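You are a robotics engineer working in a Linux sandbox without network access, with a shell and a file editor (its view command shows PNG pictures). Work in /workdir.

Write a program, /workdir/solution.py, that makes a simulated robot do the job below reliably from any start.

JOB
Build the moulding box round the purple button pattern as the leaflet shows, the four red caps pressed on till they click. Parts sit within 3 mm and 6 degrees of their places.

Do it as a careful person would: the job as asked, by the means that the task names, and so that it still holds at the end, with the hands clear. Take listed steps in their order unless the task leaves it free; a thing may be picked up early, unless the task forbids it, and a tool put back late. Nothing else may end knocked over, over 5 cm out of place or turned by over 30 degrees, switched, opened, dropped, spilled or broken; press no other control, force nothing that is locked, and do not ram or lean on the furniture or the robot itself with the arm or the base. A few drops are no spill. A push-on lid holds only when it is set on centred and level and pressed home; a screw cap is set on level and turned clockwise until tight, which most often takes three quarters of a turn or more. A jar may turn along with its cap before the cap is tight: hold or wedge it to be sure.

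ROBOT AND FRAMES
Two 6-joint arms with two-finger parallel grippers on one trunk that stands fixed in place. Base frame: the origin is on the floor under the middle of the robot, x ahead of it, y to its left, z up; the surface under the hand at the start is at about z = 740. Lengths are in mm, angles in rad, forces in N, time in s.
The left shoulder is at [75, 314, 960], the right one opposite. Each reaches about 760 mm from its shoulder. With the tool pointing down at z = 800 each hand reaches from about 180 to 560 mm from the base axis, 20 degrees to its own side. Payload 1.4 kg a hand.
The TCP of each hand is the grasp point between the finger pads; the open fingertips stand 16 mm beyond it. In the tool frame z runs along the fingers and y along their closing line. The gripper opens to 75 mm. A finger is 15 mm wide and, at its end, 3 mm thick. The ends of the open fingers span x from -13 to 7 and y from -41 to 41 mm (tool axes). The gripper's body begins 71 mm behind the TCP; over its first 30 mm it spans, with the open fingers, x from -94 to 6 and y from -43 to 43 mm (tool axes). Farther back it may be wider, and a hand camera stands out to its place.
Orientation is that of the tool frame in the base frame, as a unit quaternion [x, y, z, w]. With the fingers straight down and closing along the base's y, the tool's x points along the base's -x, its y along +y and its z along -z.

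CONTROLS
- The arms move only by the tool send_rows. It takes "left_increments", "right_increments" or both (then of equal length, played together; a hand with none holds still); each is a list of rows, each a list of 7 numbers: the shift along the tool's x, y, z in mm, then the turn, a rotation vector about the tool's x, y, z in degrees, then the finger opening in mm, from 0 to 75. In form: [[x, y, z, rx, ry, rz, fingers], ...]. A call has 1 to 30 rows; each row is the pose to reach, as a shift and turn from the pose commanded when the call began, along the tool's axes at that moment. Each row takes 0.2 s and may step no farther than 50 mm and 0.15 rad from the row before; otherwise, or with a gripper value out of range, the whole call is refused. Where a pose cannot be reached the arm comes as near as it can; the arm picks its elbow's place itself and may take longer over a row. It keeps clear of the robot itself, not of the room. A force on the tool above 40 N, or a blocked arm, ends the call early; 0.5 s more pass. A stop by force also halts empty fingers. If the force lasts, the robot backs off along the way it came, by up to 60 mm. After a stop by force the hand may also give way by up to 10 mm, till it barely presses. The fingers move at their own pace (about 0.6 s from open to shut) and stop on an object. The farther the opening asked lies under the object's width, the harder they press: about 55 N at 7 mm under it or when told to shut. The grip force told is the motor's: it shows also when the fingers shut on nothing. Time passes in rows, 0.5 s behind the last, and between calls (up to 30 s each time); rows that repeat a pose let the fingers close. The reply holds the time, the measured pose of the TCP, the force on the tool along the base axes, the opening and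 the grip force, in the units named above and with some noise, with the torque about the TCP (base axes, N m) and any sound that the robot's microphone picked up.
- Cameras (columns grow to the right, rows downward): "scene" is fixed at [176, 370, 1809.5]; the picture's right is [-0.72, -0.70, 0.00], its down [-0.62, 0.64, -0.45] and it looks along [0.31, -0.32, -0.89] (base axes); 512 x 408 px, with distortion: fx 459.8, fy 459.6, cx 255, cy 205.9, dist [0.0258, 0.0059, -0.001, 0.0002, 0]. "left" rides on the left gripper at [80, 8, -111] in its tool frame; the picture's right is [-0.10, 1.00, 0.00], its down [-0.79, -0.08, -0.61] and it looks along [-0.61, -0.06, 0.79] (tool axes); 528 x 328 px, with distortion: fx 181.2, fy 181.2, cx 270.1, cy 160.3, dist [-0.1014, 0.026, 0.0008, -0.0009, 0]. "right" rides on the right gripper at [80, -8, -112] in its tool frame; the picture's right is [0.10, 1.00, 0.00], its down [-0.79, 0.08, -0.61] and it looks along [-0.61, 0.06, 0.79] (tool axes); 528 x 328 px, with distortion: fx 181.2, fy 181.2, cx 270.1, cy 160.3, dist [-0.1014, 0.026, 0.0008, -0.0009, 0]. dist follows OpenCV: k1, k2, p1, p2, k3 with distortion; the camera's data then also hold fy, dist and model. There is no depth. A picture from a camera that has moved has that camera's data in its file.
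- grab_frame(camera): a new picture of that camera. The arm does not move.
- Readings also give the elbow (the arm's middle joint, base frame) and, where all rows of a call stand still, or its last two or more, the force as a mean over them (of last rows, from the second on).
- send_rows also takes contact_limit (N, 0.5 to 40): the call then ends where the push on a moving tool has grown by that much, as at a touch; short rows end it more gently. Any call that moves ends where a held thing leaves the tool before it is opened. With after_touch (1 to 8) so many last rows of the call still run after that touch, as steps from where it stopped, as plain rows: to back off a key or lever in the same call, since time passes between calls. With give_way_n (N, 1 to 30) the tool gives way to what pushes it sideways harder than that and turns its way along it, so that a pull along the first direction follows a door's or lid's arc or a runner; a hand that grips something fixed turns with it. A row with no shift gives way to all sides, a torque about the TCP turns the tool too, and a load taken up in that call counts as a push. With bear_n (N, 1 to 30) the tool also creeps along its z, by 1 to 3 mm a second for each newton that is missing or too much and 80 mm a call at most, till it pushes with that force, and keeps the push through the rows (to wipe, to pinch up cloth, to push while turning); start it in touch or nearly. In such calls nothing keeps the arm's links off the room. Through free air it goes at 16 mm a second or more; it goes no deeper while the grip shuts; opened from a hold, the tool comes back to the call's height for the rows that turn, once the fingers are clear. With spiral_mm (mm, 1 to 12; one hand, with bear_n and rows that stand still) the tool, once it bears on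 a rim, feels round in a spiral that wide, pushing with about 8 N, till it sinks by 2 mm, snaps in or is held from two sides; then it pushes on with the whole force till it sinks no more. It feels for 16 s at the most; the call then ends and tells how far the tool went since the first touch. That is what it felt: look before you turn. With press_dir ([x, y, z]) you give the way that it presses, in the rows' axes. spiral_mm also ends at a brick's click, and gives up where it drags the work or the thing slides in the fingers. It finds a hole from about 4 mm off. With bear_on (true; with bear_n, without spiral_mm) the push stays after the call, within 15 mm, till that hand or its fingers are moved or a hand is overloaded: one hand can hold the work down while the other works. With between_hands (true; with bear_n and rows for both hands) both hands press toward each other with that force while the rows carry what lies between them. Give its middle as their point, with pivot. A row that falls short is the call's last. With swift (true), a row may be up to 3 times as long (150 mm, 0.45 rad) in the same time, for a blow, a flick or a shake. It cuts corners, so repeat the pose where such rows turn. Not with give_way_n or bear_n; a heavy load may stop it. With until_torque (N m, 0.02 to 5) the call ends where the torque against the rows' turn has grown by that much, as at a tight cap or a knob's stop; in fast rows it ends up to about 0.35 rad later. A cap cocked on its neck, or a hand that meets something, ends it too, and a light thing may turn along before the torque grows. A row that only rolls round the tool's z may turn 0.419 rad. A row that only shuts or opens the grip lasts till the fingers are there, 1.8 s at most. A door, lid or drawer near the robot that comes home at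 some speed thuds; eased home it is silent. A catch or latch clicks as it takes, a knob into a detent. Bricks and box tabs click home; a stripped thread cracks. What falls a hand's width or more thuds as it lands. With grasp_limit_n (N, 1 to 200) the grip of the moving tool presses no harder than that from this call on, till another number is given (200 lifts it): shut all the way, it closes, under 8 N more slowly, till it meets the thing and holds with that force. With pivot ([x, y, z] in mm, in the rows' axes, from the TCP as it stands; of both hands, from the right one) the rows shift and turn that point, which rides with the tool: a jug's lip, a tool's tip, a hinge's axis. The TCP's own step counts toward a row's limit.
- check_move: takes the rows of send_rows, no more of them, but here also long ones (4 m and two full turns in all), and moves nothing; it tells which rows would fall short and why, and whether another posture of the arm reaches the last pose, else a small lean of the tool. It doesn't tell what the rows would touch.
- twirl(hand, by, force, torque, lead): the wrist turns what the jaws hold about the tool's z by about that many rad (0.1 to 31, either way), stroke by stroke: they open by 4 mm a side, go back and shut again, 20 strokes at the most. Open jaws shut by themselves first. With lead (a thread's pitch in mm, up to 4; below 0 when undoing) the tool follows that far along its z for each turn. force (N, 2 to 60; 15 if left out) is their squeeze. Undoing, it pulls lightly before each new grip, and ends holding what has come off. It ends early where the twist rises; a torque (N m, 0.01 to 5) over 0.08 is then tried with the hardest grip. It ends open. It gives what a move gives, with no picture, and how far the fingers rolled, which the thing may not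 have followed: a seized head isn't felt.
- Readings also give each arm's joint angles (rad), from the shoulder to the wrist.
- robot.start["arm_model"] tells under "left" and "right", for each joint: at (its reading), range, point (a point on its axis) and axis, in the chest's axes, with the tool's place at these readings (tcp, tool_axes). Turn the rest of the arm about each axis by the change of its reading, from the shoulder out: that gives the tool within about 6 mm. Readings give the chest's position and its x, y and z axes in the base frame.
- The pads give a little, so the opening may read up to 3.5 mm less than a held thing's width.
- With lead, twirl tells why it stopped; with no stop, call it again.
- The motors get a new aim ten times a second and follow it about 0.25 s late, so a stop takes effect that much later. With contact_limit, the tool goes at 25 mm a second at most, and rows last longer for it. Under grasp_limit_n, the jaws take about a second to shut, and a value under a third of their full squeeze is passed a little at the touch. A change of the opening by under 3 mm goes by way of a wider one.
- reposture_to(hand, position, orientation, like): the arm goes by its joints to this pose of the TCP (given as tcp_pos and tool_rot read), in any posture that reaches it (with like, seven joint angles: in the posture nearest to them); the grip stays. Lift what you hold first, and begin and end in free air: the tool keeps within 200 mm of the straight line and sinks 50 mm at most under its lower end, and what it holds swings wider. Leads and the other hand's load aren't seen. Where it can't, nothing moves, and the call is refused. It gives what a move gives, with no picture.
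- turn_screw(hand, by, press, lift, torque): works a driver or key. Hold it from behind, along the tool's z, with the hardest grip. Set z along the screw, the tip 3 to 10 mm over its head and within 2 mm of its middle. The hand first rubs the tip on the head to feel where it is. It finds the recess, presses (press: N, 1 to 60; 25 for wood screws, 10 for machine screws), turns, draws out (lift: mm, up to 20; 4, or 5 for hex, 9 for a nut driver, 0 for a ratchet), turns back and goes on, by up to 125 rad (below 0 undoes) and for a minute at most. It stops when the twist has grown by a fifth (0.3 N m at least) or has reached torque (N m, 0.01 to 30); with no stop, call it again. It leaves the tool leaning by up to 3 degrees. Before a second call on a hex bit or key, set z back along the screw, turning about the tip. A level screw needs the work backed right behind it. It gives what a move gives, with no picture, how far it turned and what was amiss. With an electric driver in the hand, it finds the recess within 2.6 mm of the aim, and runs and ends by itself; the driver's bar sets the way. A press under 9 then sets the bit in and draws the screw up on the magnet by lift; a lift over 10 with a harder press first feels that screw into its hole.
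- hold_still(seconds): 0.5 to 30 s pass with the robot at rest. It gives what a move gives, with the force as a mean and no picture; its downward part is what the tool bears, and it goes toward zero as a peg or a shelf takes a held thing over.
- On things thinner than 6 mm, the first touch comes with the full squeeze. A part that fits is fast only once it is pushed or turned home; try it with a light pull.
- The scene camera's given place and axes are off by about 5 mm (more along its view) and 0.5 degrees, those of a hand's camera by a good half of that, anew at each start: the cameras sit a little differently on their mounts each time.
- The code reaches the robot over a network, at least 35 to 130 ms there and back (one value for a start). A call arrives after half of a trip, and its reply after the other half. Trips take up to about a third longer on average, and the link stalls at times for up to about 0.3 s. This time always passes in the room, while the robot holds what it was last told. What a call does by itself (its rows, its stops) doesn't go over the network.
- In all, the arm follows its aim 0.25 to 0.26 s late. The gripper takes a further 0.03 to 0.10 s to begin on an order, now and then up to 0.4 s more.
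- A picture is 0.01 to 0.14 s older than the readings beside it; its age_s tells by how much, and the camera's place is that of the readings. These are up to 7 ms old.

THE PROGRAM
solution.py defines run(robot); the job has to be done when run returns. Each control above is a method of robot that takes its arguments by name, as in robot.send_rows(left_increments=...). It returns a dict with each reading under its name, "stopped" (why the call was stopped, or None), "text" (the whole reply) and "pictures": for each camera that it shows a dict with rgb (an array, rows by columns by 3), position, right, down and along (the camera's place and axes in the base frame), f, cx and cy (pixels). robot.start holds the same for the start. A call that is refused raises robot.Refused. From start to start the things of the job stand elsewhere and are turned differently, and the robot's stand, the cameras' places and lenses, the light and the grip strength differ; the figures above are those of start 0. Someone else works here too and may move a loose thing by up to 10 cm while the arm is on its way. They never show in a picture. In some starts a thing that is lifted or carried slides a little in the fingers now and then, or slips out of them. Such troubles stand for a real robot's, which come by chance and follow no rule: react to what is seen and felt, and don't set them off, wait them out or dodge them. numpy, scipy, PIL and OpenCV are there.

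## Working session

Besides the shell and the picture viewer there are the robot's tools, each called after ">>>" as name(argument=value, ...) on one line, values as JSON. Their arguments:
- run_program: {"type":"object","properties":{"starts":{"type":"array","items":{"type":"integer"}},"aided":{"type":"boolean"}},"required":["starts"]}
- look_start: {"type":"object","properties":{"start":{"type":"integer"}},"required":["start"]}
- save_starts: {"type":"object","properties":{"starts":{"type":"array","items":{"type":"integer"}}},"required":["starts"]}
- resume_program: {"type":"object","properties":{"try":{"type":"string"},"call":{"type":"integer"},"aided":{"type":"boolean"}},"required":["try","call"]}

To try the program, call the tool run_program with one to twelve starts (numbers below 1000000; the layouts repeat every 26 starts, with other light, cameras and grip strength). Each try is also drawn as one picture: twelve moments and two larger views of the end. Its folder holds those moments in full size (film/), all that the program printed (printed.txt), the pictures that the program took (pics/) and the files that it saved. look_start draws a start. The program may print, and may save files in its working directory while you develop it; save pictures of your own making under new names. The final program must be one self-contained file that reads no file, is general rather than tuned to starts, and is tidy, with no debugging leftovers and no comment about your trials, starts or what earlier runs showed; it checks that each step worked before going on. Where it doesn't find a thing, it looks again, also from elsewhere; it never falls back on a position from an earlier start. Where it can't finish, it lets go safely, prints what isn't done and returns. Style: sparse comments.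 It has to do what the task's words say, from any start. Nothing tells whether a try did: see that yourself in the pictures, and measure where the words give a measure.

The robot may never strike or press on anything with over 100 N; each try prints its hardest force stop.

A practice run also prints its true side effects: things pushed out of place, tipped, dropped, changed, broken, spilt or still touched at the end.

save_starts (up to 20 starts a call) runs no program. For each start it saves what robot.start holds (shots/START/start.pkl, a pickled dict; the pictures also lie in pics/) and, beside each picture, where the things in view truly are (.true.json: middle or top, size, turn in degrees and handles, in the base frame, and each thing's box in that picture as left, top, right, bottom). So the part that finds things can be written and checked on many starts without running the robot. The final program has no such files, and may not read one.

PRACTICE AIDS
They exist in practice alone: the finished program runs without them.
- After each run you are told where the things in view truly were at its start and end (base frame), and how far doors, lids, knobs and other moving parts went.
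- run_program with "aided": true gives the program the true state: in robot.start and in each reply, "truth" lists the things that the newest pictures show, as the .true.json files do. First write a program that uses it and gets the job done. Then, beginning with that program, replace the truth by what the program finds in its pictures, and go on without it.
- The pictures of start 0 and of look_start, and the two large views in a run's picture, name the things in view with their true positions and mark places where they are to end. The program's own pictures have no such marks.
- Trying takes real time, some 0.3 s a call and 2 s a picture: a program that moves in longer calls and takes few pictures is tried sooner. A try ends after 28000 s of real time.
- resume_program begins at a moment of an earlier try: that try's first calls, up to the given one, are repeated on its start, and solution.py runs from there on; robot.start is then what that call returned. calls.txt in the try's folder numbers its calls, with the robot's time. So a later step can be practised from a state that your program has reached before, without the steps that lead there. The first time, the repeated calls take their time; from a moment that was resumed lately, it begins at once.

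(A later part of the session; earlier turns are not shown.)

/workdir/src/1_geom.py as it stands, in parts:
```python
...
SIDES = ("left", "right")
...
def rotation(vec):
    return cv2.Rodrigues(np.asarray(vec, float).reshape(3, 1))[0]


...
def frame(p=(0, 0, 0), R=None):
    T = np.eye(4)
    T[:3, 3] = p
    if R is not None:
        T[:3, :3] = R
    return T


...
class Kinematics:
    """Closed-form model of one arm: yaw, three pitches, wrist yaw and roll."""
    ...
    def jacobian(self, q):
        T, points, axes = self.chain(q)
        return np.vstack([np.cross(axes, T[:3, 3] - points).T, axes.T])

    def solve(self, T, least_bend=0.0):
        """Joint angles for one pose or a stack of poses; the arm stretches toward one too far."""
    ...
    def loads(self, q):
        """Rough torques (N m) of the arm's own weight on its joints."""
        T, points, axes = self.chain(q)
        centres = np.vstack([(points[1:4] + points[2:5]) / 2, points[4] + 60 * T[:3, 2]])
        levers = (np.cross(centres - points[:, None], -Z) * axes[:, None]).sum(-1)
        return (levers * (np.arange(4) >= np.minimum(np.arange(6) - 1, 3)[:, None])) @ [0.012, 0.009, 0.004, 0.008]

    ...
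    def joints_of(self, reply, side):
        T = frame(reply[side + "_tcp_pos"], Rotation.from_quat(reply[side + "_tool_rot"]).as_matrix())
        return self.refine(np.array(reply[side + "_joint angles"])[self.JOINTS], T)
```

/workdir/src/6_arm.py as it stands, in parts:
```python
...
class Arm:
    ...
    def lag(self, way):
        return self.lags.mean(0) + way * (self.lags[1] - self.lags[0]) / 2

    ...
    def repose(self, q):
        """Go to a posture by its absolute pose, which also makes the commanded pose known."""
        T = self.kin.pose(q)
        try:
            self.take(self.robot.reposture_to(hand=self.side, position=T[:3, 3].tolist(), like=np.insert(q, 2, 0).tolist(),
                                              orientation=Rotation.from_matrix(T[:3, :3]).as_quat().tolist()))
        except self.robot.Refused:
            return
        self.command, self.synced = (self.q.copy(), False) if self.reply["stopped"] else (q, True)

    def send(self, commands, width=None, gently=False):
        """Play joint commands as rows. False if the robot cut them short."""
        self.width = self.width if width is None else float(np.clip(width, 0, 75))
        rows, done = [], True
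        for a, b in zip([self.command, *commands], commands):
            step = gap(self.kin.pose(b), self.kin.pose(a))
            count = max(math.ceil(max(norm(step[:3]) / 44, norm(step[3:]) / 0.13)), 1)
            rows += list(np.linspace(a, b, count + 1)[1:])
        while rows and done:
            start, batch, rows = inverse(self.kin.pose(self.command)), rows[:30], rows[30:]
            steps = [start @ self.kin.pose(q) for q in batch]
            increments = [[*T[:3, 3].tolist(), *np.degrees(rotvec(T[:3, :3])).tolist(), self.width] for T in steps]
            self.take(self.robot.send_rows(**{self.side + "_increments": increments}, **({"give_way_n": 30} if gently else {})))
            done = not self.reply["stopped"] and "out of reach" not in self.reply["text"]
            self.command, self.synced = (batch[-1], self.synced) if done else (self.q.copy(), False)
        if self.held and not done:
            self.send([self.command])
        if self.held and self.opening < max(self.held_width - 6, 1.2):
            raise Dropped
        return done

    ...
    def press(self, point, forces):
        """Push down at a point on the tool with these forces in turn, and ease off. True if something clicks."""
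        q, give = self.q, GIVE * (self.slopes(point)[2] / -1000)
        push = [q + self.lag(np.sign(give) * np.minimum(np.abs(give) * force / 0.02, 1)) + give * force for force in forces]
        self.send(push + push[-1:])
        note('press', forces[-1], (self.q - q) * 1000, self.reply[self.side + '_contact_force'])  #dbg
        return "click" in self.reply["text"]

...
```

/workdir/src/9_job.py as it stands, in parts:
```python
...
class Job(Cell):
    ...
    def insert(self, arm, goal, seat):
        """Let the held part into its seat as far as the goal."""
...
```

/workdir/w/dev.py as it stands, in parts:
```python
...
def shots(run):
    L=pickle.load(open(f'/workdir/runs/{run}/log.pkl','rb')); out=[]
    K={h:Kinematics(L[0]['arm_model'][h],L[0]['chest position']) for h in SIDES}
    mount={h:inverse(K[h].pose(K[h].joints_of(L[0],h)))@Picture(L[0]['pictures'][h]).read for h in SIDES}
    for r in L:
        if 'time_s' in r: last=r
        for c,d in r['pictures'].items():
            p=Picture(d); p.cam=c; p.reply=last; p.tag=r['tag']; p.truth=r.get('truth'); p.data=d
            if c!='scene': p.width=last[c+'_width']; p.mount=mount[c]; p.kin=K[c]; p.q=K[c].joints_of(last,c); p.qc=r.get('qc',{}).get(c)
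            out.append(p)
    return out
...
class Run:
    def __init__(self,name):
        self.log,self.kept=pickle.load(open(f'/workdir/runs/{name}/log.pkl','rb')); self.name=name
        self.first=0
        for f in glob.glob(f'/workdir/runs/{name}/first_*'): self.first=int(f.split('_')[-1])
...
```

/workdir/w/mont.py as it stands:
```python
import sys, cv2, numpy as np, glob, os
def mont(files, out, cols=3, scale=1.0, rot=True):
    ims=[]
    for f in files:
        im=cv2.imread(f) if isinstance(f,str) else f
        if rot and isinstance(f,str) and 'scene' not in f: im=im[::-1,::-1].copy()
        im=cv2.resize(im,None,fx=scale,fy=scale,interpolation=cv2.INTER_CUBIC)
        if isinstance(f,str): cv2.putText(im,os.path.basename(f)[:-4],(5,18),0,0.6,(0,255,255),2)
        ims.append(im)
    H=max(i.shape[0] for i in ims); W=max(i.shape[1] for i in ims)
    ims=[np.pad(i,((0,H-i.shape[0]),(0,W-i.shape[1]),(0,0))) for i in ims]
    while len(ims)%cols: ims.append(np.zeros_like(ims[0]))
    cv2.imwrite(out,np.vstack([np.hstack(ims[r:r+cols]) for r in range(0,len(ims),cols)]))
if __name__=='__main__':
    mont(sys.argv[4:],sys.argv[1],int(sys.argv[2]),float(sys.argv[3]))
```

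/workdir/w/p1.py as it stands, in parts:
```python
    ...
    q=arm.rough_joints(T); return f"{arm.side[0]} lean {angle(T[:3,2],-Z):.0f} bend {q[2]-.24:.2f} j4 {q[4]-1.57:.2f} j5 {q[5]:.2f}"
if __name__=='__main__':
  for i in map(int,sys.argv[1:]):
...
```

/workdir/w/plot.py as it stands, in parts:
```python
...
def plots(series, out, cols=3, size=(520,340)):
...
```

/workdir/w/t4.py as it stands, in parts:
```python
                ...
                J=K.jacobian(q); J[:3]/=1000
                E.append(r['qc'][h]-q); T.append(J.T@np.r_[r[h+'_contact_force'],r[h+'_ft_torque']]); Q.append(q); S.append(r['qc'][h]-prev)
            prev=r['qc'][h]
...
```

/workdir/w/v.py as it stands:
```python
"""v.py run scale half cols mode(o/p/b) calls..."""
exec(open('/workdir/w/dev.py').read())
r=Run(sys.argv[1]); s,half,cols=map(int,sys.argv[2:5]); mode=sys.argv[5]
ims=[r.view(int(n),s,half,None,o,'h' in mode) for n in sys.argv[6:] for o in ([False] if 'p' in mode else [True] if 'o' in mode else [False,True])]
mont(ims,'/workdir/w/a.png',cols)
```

```bash
cd /workdir; cat w/plot.py; cat > w/l1.py <<'EOF'
exec(open('/workdir/w/dev.py').read())
def lagdata(name):
    log,_=pickle.load(open(f'/workdir/runs/{name}/log.pkl','rb')); st=log[0][2]; out=[]
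    K={h:Kinematics(st['arm_model'][h],st['chest position']) for h in SIDES}; cmd={h:None for h in SIDES}; q={h:K[h].joints_of(st,h) for h in SIDES}
    for n,(nm,kw,r) in enumerate(log[1:],1):
        if nm=='reposture_to':
            h=kw['hand']; cmd[h]=frame(kw['position'],Rotation.from_quat(kw['orientation']).as_matrix()); q[h]=K[h].joints_of(r,h)
        elif nm=='send_rows':
            h='left' if 'left_increments' in kw else 'right'; q1=K[h].joints_of(r,h)
            if r['stopped'] or 'out of reach' in r['text']: cmd[h]=None
            if cmd[h] is not None:
                Ts=[cmd[h]]+[cmd[h]@frame(a[:3],rotation(np.radians(a[3:6]))) for a in kw[h+'_increments']]; cmd[h]=Ts[-1]
                C=K[h].solve(np.array(Ts))
                out.append(dict(run=name,n=n,h=h,C=C,q0=q[h],q1=q1,gently='give_way_n' in kw,loads=K[h].loads(q1),force=np.array(r[h+'_contact_force']),torque=np.array(r[h+'_ft_torque']),J=K[h].jacobian(q1),width=r[h+'_width'],grip=r[h+'_finger_force']))
            q[h]=q1
    return out
if __name__=='__main__':
    D=sum((lagdata(os.path.basename(f)) for f in sorted(glob.glob('/workdir/runs/01[34]*'))),[])
    pickle.dump(D,open('/workdir/w/lag.pkl','wb')); print(len(D))
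    im=np.zeros((1000,1500,3),np.uint8); cols=[(255,80,80),(80,255,80),(80,80,255),(255,255,0),(255,0,255),(0,255,255)]; runs=sorted({d['run'] for d in D})
    for d in D:
        C=d['C']
        if len(C)<6 or np.abs(C[-1]-C[-2]).max()>1e-4 or d['gently']: continue
        for j in range(6):
            last=C[-2,j]-C[-4,j]
            if abs(last)<0.004 or abs(d['q1'][j]-d['q0'][j])<0.01: continue
            x=d['loads'][j] if j in(1,2,3,4) else d['q1'][j]; x=x/[2,11,6,1.2,1.2,4][j]*(1 if j in (1,2) else 0.5)+(0 if j in (1,2) else 0.5)
            y=(C[-1,j]-d['q1'][j])*1000
            cv2.circle(im,(int(j%3*500+x*480),int(j//3*500+250-y*5)),3,cols[runs.index(d['run'])],-1 if d['h']=='left' else 1)
    for j in range(6):
        for y in range(-40,41,10): cv2.line(im,(j%3*500,j//3*500+250-y*5),(j%3*500+490,j//3*500+250-y*5),(70,70,70) if y else (150,150,150),1)
    cv2.imwrite('/workdir/w/a.png',im)
EOF
python3 w/l1.py
```

```text
import cv2, numpy as np
def plots(series, out, cols=3, size=(520,340)):
    ims=[]
    for title, curves in series:
        im=np.full((size[1],size[0],3),255,np.uint8)
        xs=np.concatenate([np.asarray(c[0],float) for c in curves]); ys=np.concatenate([np.asarray(c[1],float) for c in curves])
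        x0,x1,y0,y1=xs.min(),xs.max()+1e-9,ys.min(),ys.max()+1e-9
        f=lambda x,y:(int(50+(x-x0)/(x1-x0)*(size[0]-60)),int(size[1]-25-(y-y0)/(y1-y0)*(size[1]-50)))
        for t in np.linspace(0,1,5):
            y=y0+t*(y1-y0); x=x0+t*(x1-x0)
            cv2.line(im,f(x0,y),f(x1,y),(220,)*3); cv2.putText(im,'%.3g'%y,(2,f(x0,y)[1]+4),0,0.4,(0,0,0))
            cv2.line(im,f(x,y0),f(x,y1),(220,)*3); cv2.putText(im,'%.3g'%x,(f(x,y0)[0]-15,size[1]-8),0,0.4,(0,0,0))
        for c,col in zip(curves,[(200,0,0),(0,0,220),(0,150,0),(0,150,220),(150,0,150),(0,0,0)]*3):
            P=[f(a,b) for a,b in zip(c[0],c[1])]
            if len(c)<3:
                for a,b in zip(P,P[1:]): cv2.line(im,a,b,col)
            for a in P: cv2.circle(im,a,2,col,-1)
        cv2.putText(im,title,(60,15),0,0.5,(0,0,0)); ims.append(im)
    while len(ims)%cols: ims.append(np.full_like(ims[0],255))
    cv2.imwrite(out,np.vstack([np.hstack(ims[r:r+cols]) for r in range(0,len(ims),cols)]))
2222
```

View /workdir/w/a.png

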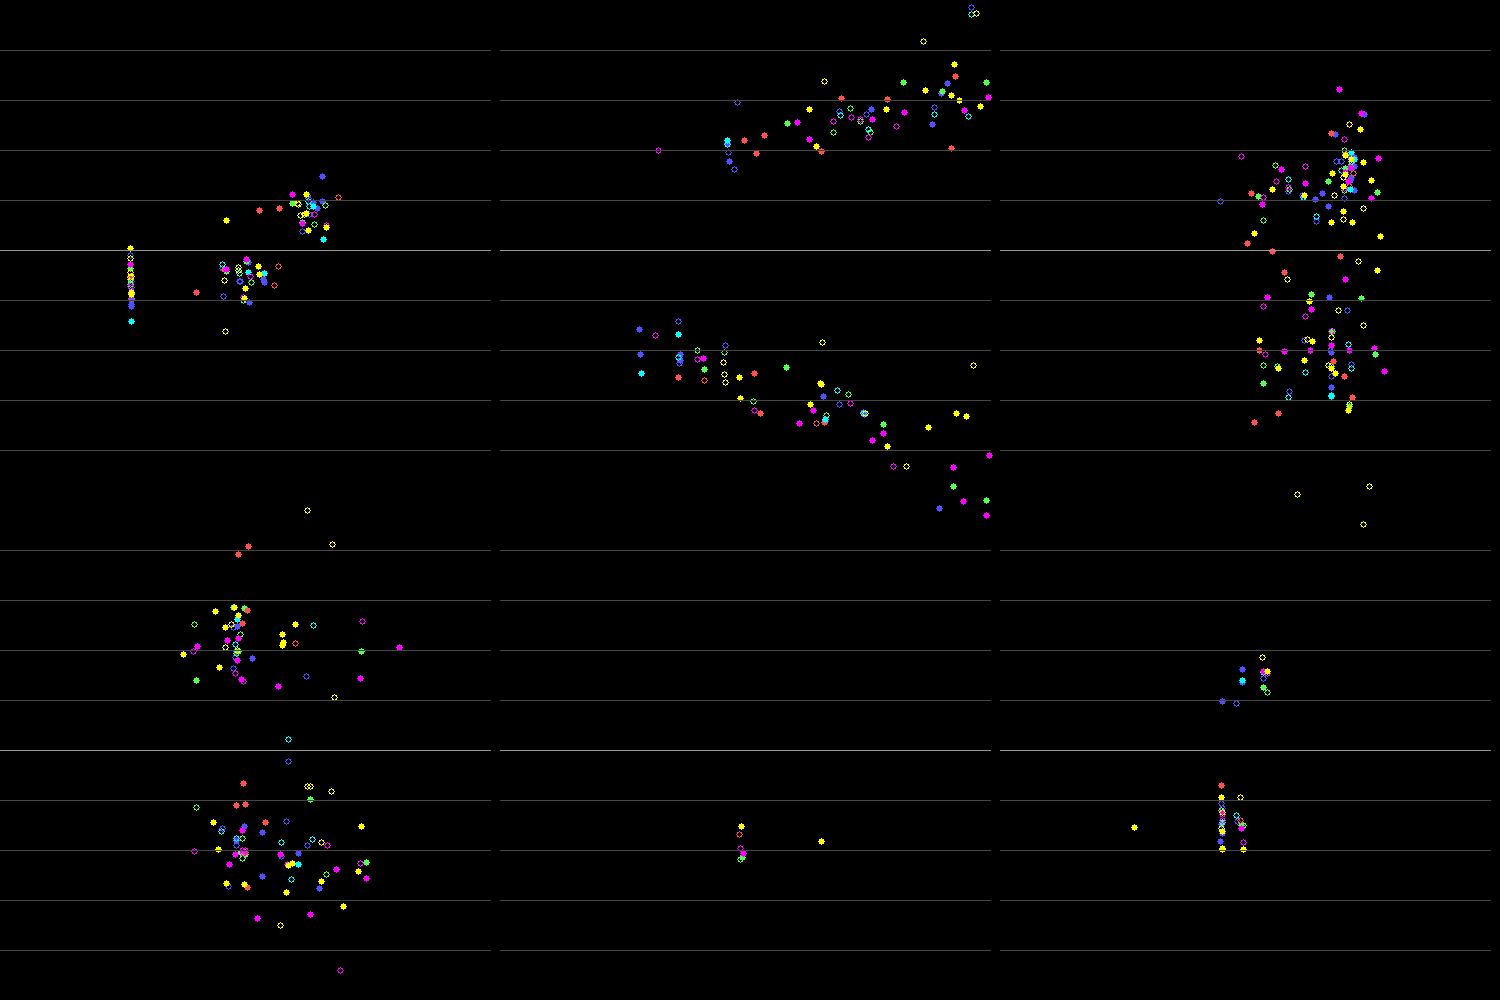

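```bash
cd /workdir; python3 - <<'EOF'
import pickle, numpy as np
np.set_printoptions(precision=1,suppress=True,linewidth=200)
D=pickle.load(open('w/lag.pkl','rb'))
for d in D:
    if d['run']=='014_start11' and 74<=d['n']<=104:
        print(d['n'],'q',d['q0'] if d['n']<78 else '','moved',(d['q1']-d['q0'])*1000,'lag',(d['C'][-1]-d['q1'])*1000,'F',d['force'],d['torque'])
        if len(d['C'])<5:
            for c in d['C'][1:-1]: print('      ',(c-d['q0'])*1000)
EOF
```

```text
75 q [0.2 0.6 1.8 0.4 1.6 0. ] moved [  464.3   539.3 -1055.5   621.3  -223.1  -811.6] lag [  3.6  47.1 -23.6   2.2 -16.5 -13.9] F [-5.1 -4.6  1.7] [-0.1  0.  -0.1]
77 q [ 0.7  1.1  0.8  1.1  1.4 -0.8] moved [  17.4  109.2 -183.5  100.    44.8    9.1] lag [  2.2  49.6 -31.   25.9  11.7  13.4] F [ 1.6 -0.5  2.6] [0.1 0.  0.1]
       [  19.5  158.9 -263.7  183.4   56.4   22.4]
       [  19.6  158.9 -214.5  125.9   56.4   22.5]
79 q  moved [-0.3 -2.7 10.8  7.4  9.  -0.4] lag [  1.1   1.2 -18.3   7.2  -2.   -1.5] F [ 5.5  4.6 -0.1] [-0.  0.  0.]
       [  0.8  -1.4  -7.6  55.   41.  -26.1]
80 q  moved [ -0.1  -3.6  15.5 -16.7  -2.2   0.7] lag [  0.1   2.5 -23.6  20.2   0.   -0.6] F [9.2 6.7 0.6] [-0.  0. -0.]
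       [ -0.   -1.2  -8.  -34.2 -32.   -0.4]
81 q  moved [-0.5  3.  -9.1  8.2  0.  -0.8] lag [  0.5  -4.1 -10.9   6.    0.1   1. ] F [ 2.9  1.3 -1.3] [ 0. -0. -0.]
       [ -0.   -1.2 -44.1   4.3  -0.3  -0.4]
       [ -0.   -1.2 -44.1  57.2  -0.3  -0.4]
82 q  moved [-0.  -1.2  2.  -1.1  0.   0.1] lag [  0.    0.1 -20.6  13.6  -0.3   0. ] F [ 6.5  5.6 -0.8] [0. 0. 0.]
       [ -0.   -1.2 -43.7   4.3  -0.3  -0.4]
       [ -0.   -1.2 -43.7  55.4  -0.3  -0.4]
83 q  moved [ 0.6 -0.1 -0.3  4.7 -0.1  0.1] lag [ -0.6  -1.  -17.4   7.1  -0.2  -0. ] F [ 5.4  3.7 -1.5] [ 0. -0.  0.]
       [ -0.   -1.2 -45.1   4.3  -0.3  -0.4]
       [ -0.   -1.2 -45.1  56.5  -0.3  -0.4]
84 q  moved [-0.3 -0.3 -5.2  7.   0.2  0.3] lag [  0.3  -0.8 -12.2   0.7  -0.3  -1. ] F [9.8 7.4 1.1] [-0.1  0.   0. ]
       [ -0.   -1.2 -47.1   4.3  -0.3  -0.4]
       [ -0.   -1.2 -47.1  51.1  -0.3  -0.4]
85 q  moved [ -0.2  -0.8  14.3 -19.1  -0.1  -0.5] lag [  0.2  -0.3 -22.4  16.4  -0.2   0.2] F [8.9 6.7 0.1] [-0.  0. -0.]
       [ -0.   -1.2  -8.  -43.   -0.3  -0.4]
86 q  moved [ 0.2  0.4 -1.3  3.6  0.2  2.3] lag [ -0.3  -1.6 -21.   11.4  -0.5  -1.9] F [ 4.1  4.6 -0.8] [-0. -0.  0.]
       [ -0.   -1.2 -55.4   4.3  -0.3  -0.4]
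       [ -0.   -1.2 -55.4  61.9  -0.3  20.5]
88 q  moved [ 0.7 -0.1 -0.2  1.6  1.9 -0.3] lag [  0.1  -1.5 -22.6  11.1  -0.9  -0.3] F [ 5.1  4.6 -1. ] [0.  0.1 0. ]
       [  0.8  -1.7 -56.    5.5  -1.2   0. ]
       [  0.8  -1.7 -56.   59.2  26.3   0. ]
89 q  moved [-0.2  1.8 -7.4  8.4 -0.6  0.4] lag [  0.2  -3.  -15.9   3.2  -0.3  -0.8] F [ 1.9  1.1 -1.4] [-0. -0.  0.]
       [ -0.   -1.2 -56.6   4.3  -0.3  -0.4]
       [ -0.   -1.2 -56.6  60.6  -0.3  -0.4]
90 q  moved [-0.4 -2.1  3.8 -2.1 -1.2 -0.6] lag [  0.4   1.  -24.1   8.    0.7  -0.8] F [ 7.3  6.7 -0.8] [-0.1  0.   0. ]
       [ -0.   -1.2 -52.8   4.3  -0.3  -0.4]
       [ -0.   -1.2 -52.8  49.5  -0.3 -25.7]
91 q  moved [-0.9 -1.9  1.8  2.   0.   0.1] lag [  0.9   0.7 -21.5   3.2   0.3  -1.6] F [8.5 7.2 0.2] [-0.1  0.  -0. ]
       [ -0.   -1.2 -52.    4.3  -0.3  -0.4]
       [ -0.   -1.2 -52.   50.6  -0.3 -26.2]
92 q  moved [  0.9  -0.2   0.3 -15.4   1.4  -1. ] lag [ -0.9  -0.9 -17.9  17.6  -1.5  -0.8] F [ 9.7  7.9 -0.2] [ 0. -0.  0.]
       [ -0.   -1.2 -51.8   4.3  -0.3  -0.4]
       [ -0.   -1.2 -51.8 -31.7  -0.3 -27.7]
93 q  moved [ 0.8 -0.4  5.   5.3  0.4  4.3] lag [ -0.8  -0.7 -22.1   8.7  -1.3  -3.8] F [10.5  8.  -0.3] [-0.1  0.  -0. ]
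       [ -0.   -1.2 -53.6   4.3  -0.3  -0.4]
       [ -0.   -1.2 -53.6  65.8  -0.3  19.4]
94 q  moved [  0.2   3.2 -17.4   7.1  -0.2   0.3] lag [-0.2 -4.4 -3.8  3.3 -0.3 -1.2] F [6.3 4.1 0.2] [0. 0. 0.]
       [ -0.   -1.2 -61.1   4.3  -0.3  -0.4]
       [ -0.   -1.2 -61.1  61.7  -0.3  -0.4]
96 q  moved [ -0.   -3.4  19.1 -14.5   0.1  -1.7] lag [  0.8   1.6 -26.4  18.2   0.7   0. ] F [ 8.7  7.5 -0.2] [-0.  0.  0.]
       [  0.7  -1.8  -7.3 -27.9  25.1 -28.1]
97 q  moved [-0.2  1.4 -3.4 12.7  0.2  0.1] lag [  0.2  -2.6 -17.8   1.    0.1  -0.7] F [ 6.8  4.6 -1. ] [-0.1  0.   0. ]
       [ -0.   -1.2 -61.2   4.3  -0.3  -0.4]
       [ -0.   -1.2 -61.2  67.   -0.3  -0.4]
98 q  moved [ 0.2  2.5 -9.2  3.9 -0.2 -3.4] lag [ -0.2  -3.7 -11.9   1.3  -0.1   1.3] F [-0.6 -1.2 -1.3] [ 0. -0. -0.]
       [ -0.   -1.2 -61.    4.3  -0.3  -0.4]
       [ -0.   -1.2 -61.   49.1  -0.3 -28.2]
99 q  moved [-0.1 -1.2  1.8 -2.9 -0.  -0.5] lag [  0.1   0.  -17.9   6.6  -0.4  -1.2] F [ 1.5  0.  -1. ] [-0.1 -0.   0. ]
       [ -0.   -1.2 -54.7   4.3  -0.3  -0.4]
       [ -0.   -1.2 -54.7   4.3  -0.3 -26.1]
100 q  moved [ 0.2  1.6 -2.7  0.8 -0.   0.2] lag [ -0.2  -2.8 -13.    3.5  -0.5  -1.7] F [-1.9 -0.8 -1.4] [ 0. -0.  0.]
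       [ -0.   -1.2 -56.6   4.3  -0.3  -0.4]
       [ -0.   -1.2 -56.6   4.3  -0.3 -26.3]
101 q  moved [-0.  -0.3 -0.2 -0.2 -0.2 -1.3] lag [  0.   -0.9 -15.6   5.4  -0.2  -0.2] F [ 0.1 -0.8 -1.6] [ 0.  -0.1 -0. ]
       [ -0.   -1.2 -59.1   4.3  -0.3  -0.4]
       [ -0.   -1.2 -59.1  46.9  -0.3 -27.2]
102 q  moved [-0.5 -3.5  2.5 -1.9  0.2 -0.7] lag [  0.5   2.3 -17.7   7.1  -0.5  -0.5] F [ 5.5  4.8 -0.5] [-0. -0. -0.]
       [ -0.   -1.2 -60.8   4.3  -0.3  -0.4]
       [ -0.   -1.2 -60.8  47.6  -0.3 -26.6]
103 q  moved [  0.2   0.4  14.7 -13.2   0.    0.1] lag [ -0.2  -1.5 -22.7  13.5  -0.7  -0. ] F [ 0.2  0.  -1.7] [ 0. -0.  0.]
       [ -0.   -1.2  -8.  -30.3  -0.3  -0.4]
```

```bash
cd /workdir; cat > w/l2.py <<'EOF'
import pickle, numpy as np, sys
sys.path.insert(0,'w'); from plot import plots
np.set_printoptions(precision=1,suppress=True,linewidth=200)
D=pickle.load(open('w/lag.pkl','rb')); S=[]
for gently in (False,True):
  for j in (1,2,3):
    cur={1:[],-1:[]}
    for d in D:
        C=d['C']
        if d['gently']!=gently or len(C)<4 or np.abs(C[-1]-C[-2]).max()>1e-4: continue
        mv=d['q1'][j]-d['q0'][j]; last=C[-2,j]-C[-4,j] if len(C)>5 else mv
        if abs(last)<0.004 or abs(mv)<0.012 or last*mv<0 : continue
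        cur[np.sign(mv)].append((d['q1'][2],np.clip((C[-1,j]-d['q1'][j])*1000,-60,60)))
    S.append((f'j{j} gently {gently} vs q2',[(*np.array(v).T,1) for v in cur.values()]))
plots(S,'w/a.png',3,(520,450))
EOF
python3 w/l2.py; grep gauge runs/014_start11/trace.txt | sed -n '8,30p'
```

```text
[55 118s] gauge 0.76 128 [ 0.01  0.4  -0.06 -0.55  0.04  0.03] sd [0.1  0.15 0.29 0.44 0.28 0.19]
[58 121s] gauge 0.92 120 [ 0.02  0.41  0.32 -0.19  0.01 -0.18] sd [0.1  0.14 0.27 0.42 0.28 0.19]
[72 148s] gauge 0.77 56 [ 0.33  0.07 -0.05  0.07 -0.59  0.  ] sd [0.31 0.14 0.21 0.32 1.   0.3 ]
[74 150s] gauge 0.75 57 [ 0.04  0.05 -0.15  0.29 -2.02  0.02] sd [0.2  0.13 0.25 0.36 1.63 0.3 ]
[76 158s] gauge 0.77 57 [-0.    0.03 -0.39  3.27 -0.44  0.02] sd [0.13 0.2  0.25 1.65 0.38 0.3 ]
[78 159s] gauge 0.70 57 [ 0.   -0.01 -0.08 -0.14  0.06 -0.  ] sd [0.13 0.19 0.26 0.93 0.32 0.3 ]
[87 168s] gauge 0.52 52 [ 0.01 -0.01  0.   -0.24  0.06 -0.  ] sd [0.14 0.2  0.29 1.   0.32 0.3 ]
[95 176s] gauge 0.68 56 [-0.04 -0.    0.11 -0.13  0.05 -0.  ] sd [0.13 0.19 0.28 0.94 0.32 0.3 ]
[104 186s] gauge 0.54 52 [ 0.01 -0.02 -0.11 -0.31  0.07 -0.  ] sd [0.14 0.2  0.29 1.   0.32 0.3 ]
[110 192s] gauge 0.64 56 [-0.03  0.01 -0.03  0.07  0.03  0.  ] sd [0.13 0.19 0.27 0.95 0.32 0.3 ]
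[115 198s] gauge 0.50 48 [-0.01 -0.01 -0.   -0.12  0.02 -0.  ] sd [0.14 0.2  0.3  1.   0.32 0.3 ]
[118 201s] gauge 0.77 57 [ 0.04  0.02  0.07  0.13  0.04 -0.  ] sd [0.13 0.19 0.27 0.92 0.32 0.3 ]
[121 203s] gauge 0.68 57 [-0.   -0.03 -0.13 -0.31  0.07 -0.01] sd [0.13 0.19 0.28 0.95 0.32 0.3 ]
[123 205s] gauge 0.56 48 [ 0.01 -0.01  0.   -0.12  0.02 -0.  ] sd [0.14 0.2  0.29 1.   0.32 0.3 ]
[126 208s] gauge 0.74 57 [-0.01  0.02  0.13  0.11  0.03 -0.  ] sd [0.13 0.19 0.27 0.92 0.31 0.3 ]
[128 209s] gauge 0.65 57 [-0.    0.   -0.08  0.02  0.03 -0.  ] sd [0.13 0.19 0.28 0.95 0.32 0.3 ]
[137 218s] gauge 0.70 57 [-0.03  0.02  0.06  0.16 -0.    0.  ] sd [0.13 0.19 0.27 0.94 0.32 0.3 ]
[144 224s] gauge 0.70 56 [ 0.    0.01 -0.07  0.1   0.01  0.  ] sd [0.13 0.19 0.27 0.94 0.32 0.3 ]
[146 226s] gauge 0.55 51 [ 0.04 -0.02 -0.08 -0.18  0.03 -0.  ] sd [0.14 0.2  0.29 0.99 0.32 0.3 ]
[149 229s] gauge 0.75 57 [ 0.03  0.01  0.05  0.06  0.04 -0.  ] sd [0.13 0.19 0.27 0.9  0.31 0.3 ]
[157 237s] gauge 0.71 56 [ 0.   -0.01 -0.15 -0.13  0.05 -0.  ] sd [0.13 0.19 0.27 0.94 0.32 0.3 ]
[162 241s] gauge 0.65 57 [0.   0.01 0.08 0.04 0.01 0.  ] sd [0.13 0.19 0.28 0.95 0.32 0.3 ]
[171 250s] gauge 0.73 56 [-0.01  0.02  0.04  0.18  0.    0.  ] sd [0.13 0.19 0.28 0.95 0.32 0.3 ]
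```

View /workdir/w/a.png

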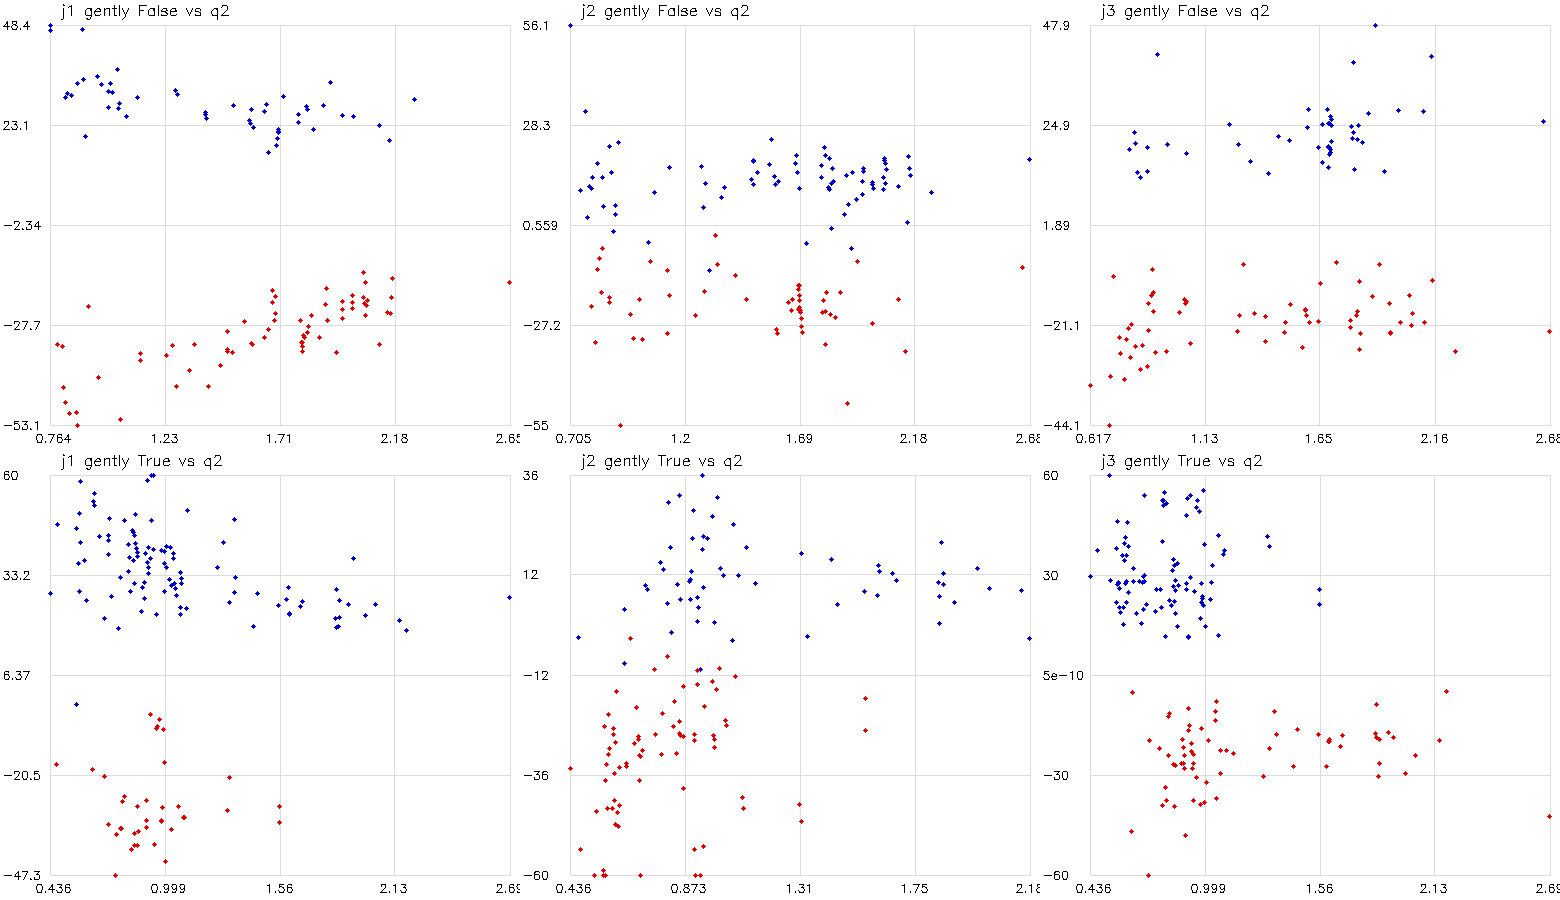

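```bash
cd /workdir; python3 w/v.py 014_start2 7 28 4 b 143 214 530 576 880 1282 1570 1612
```

```text
(no output)
```

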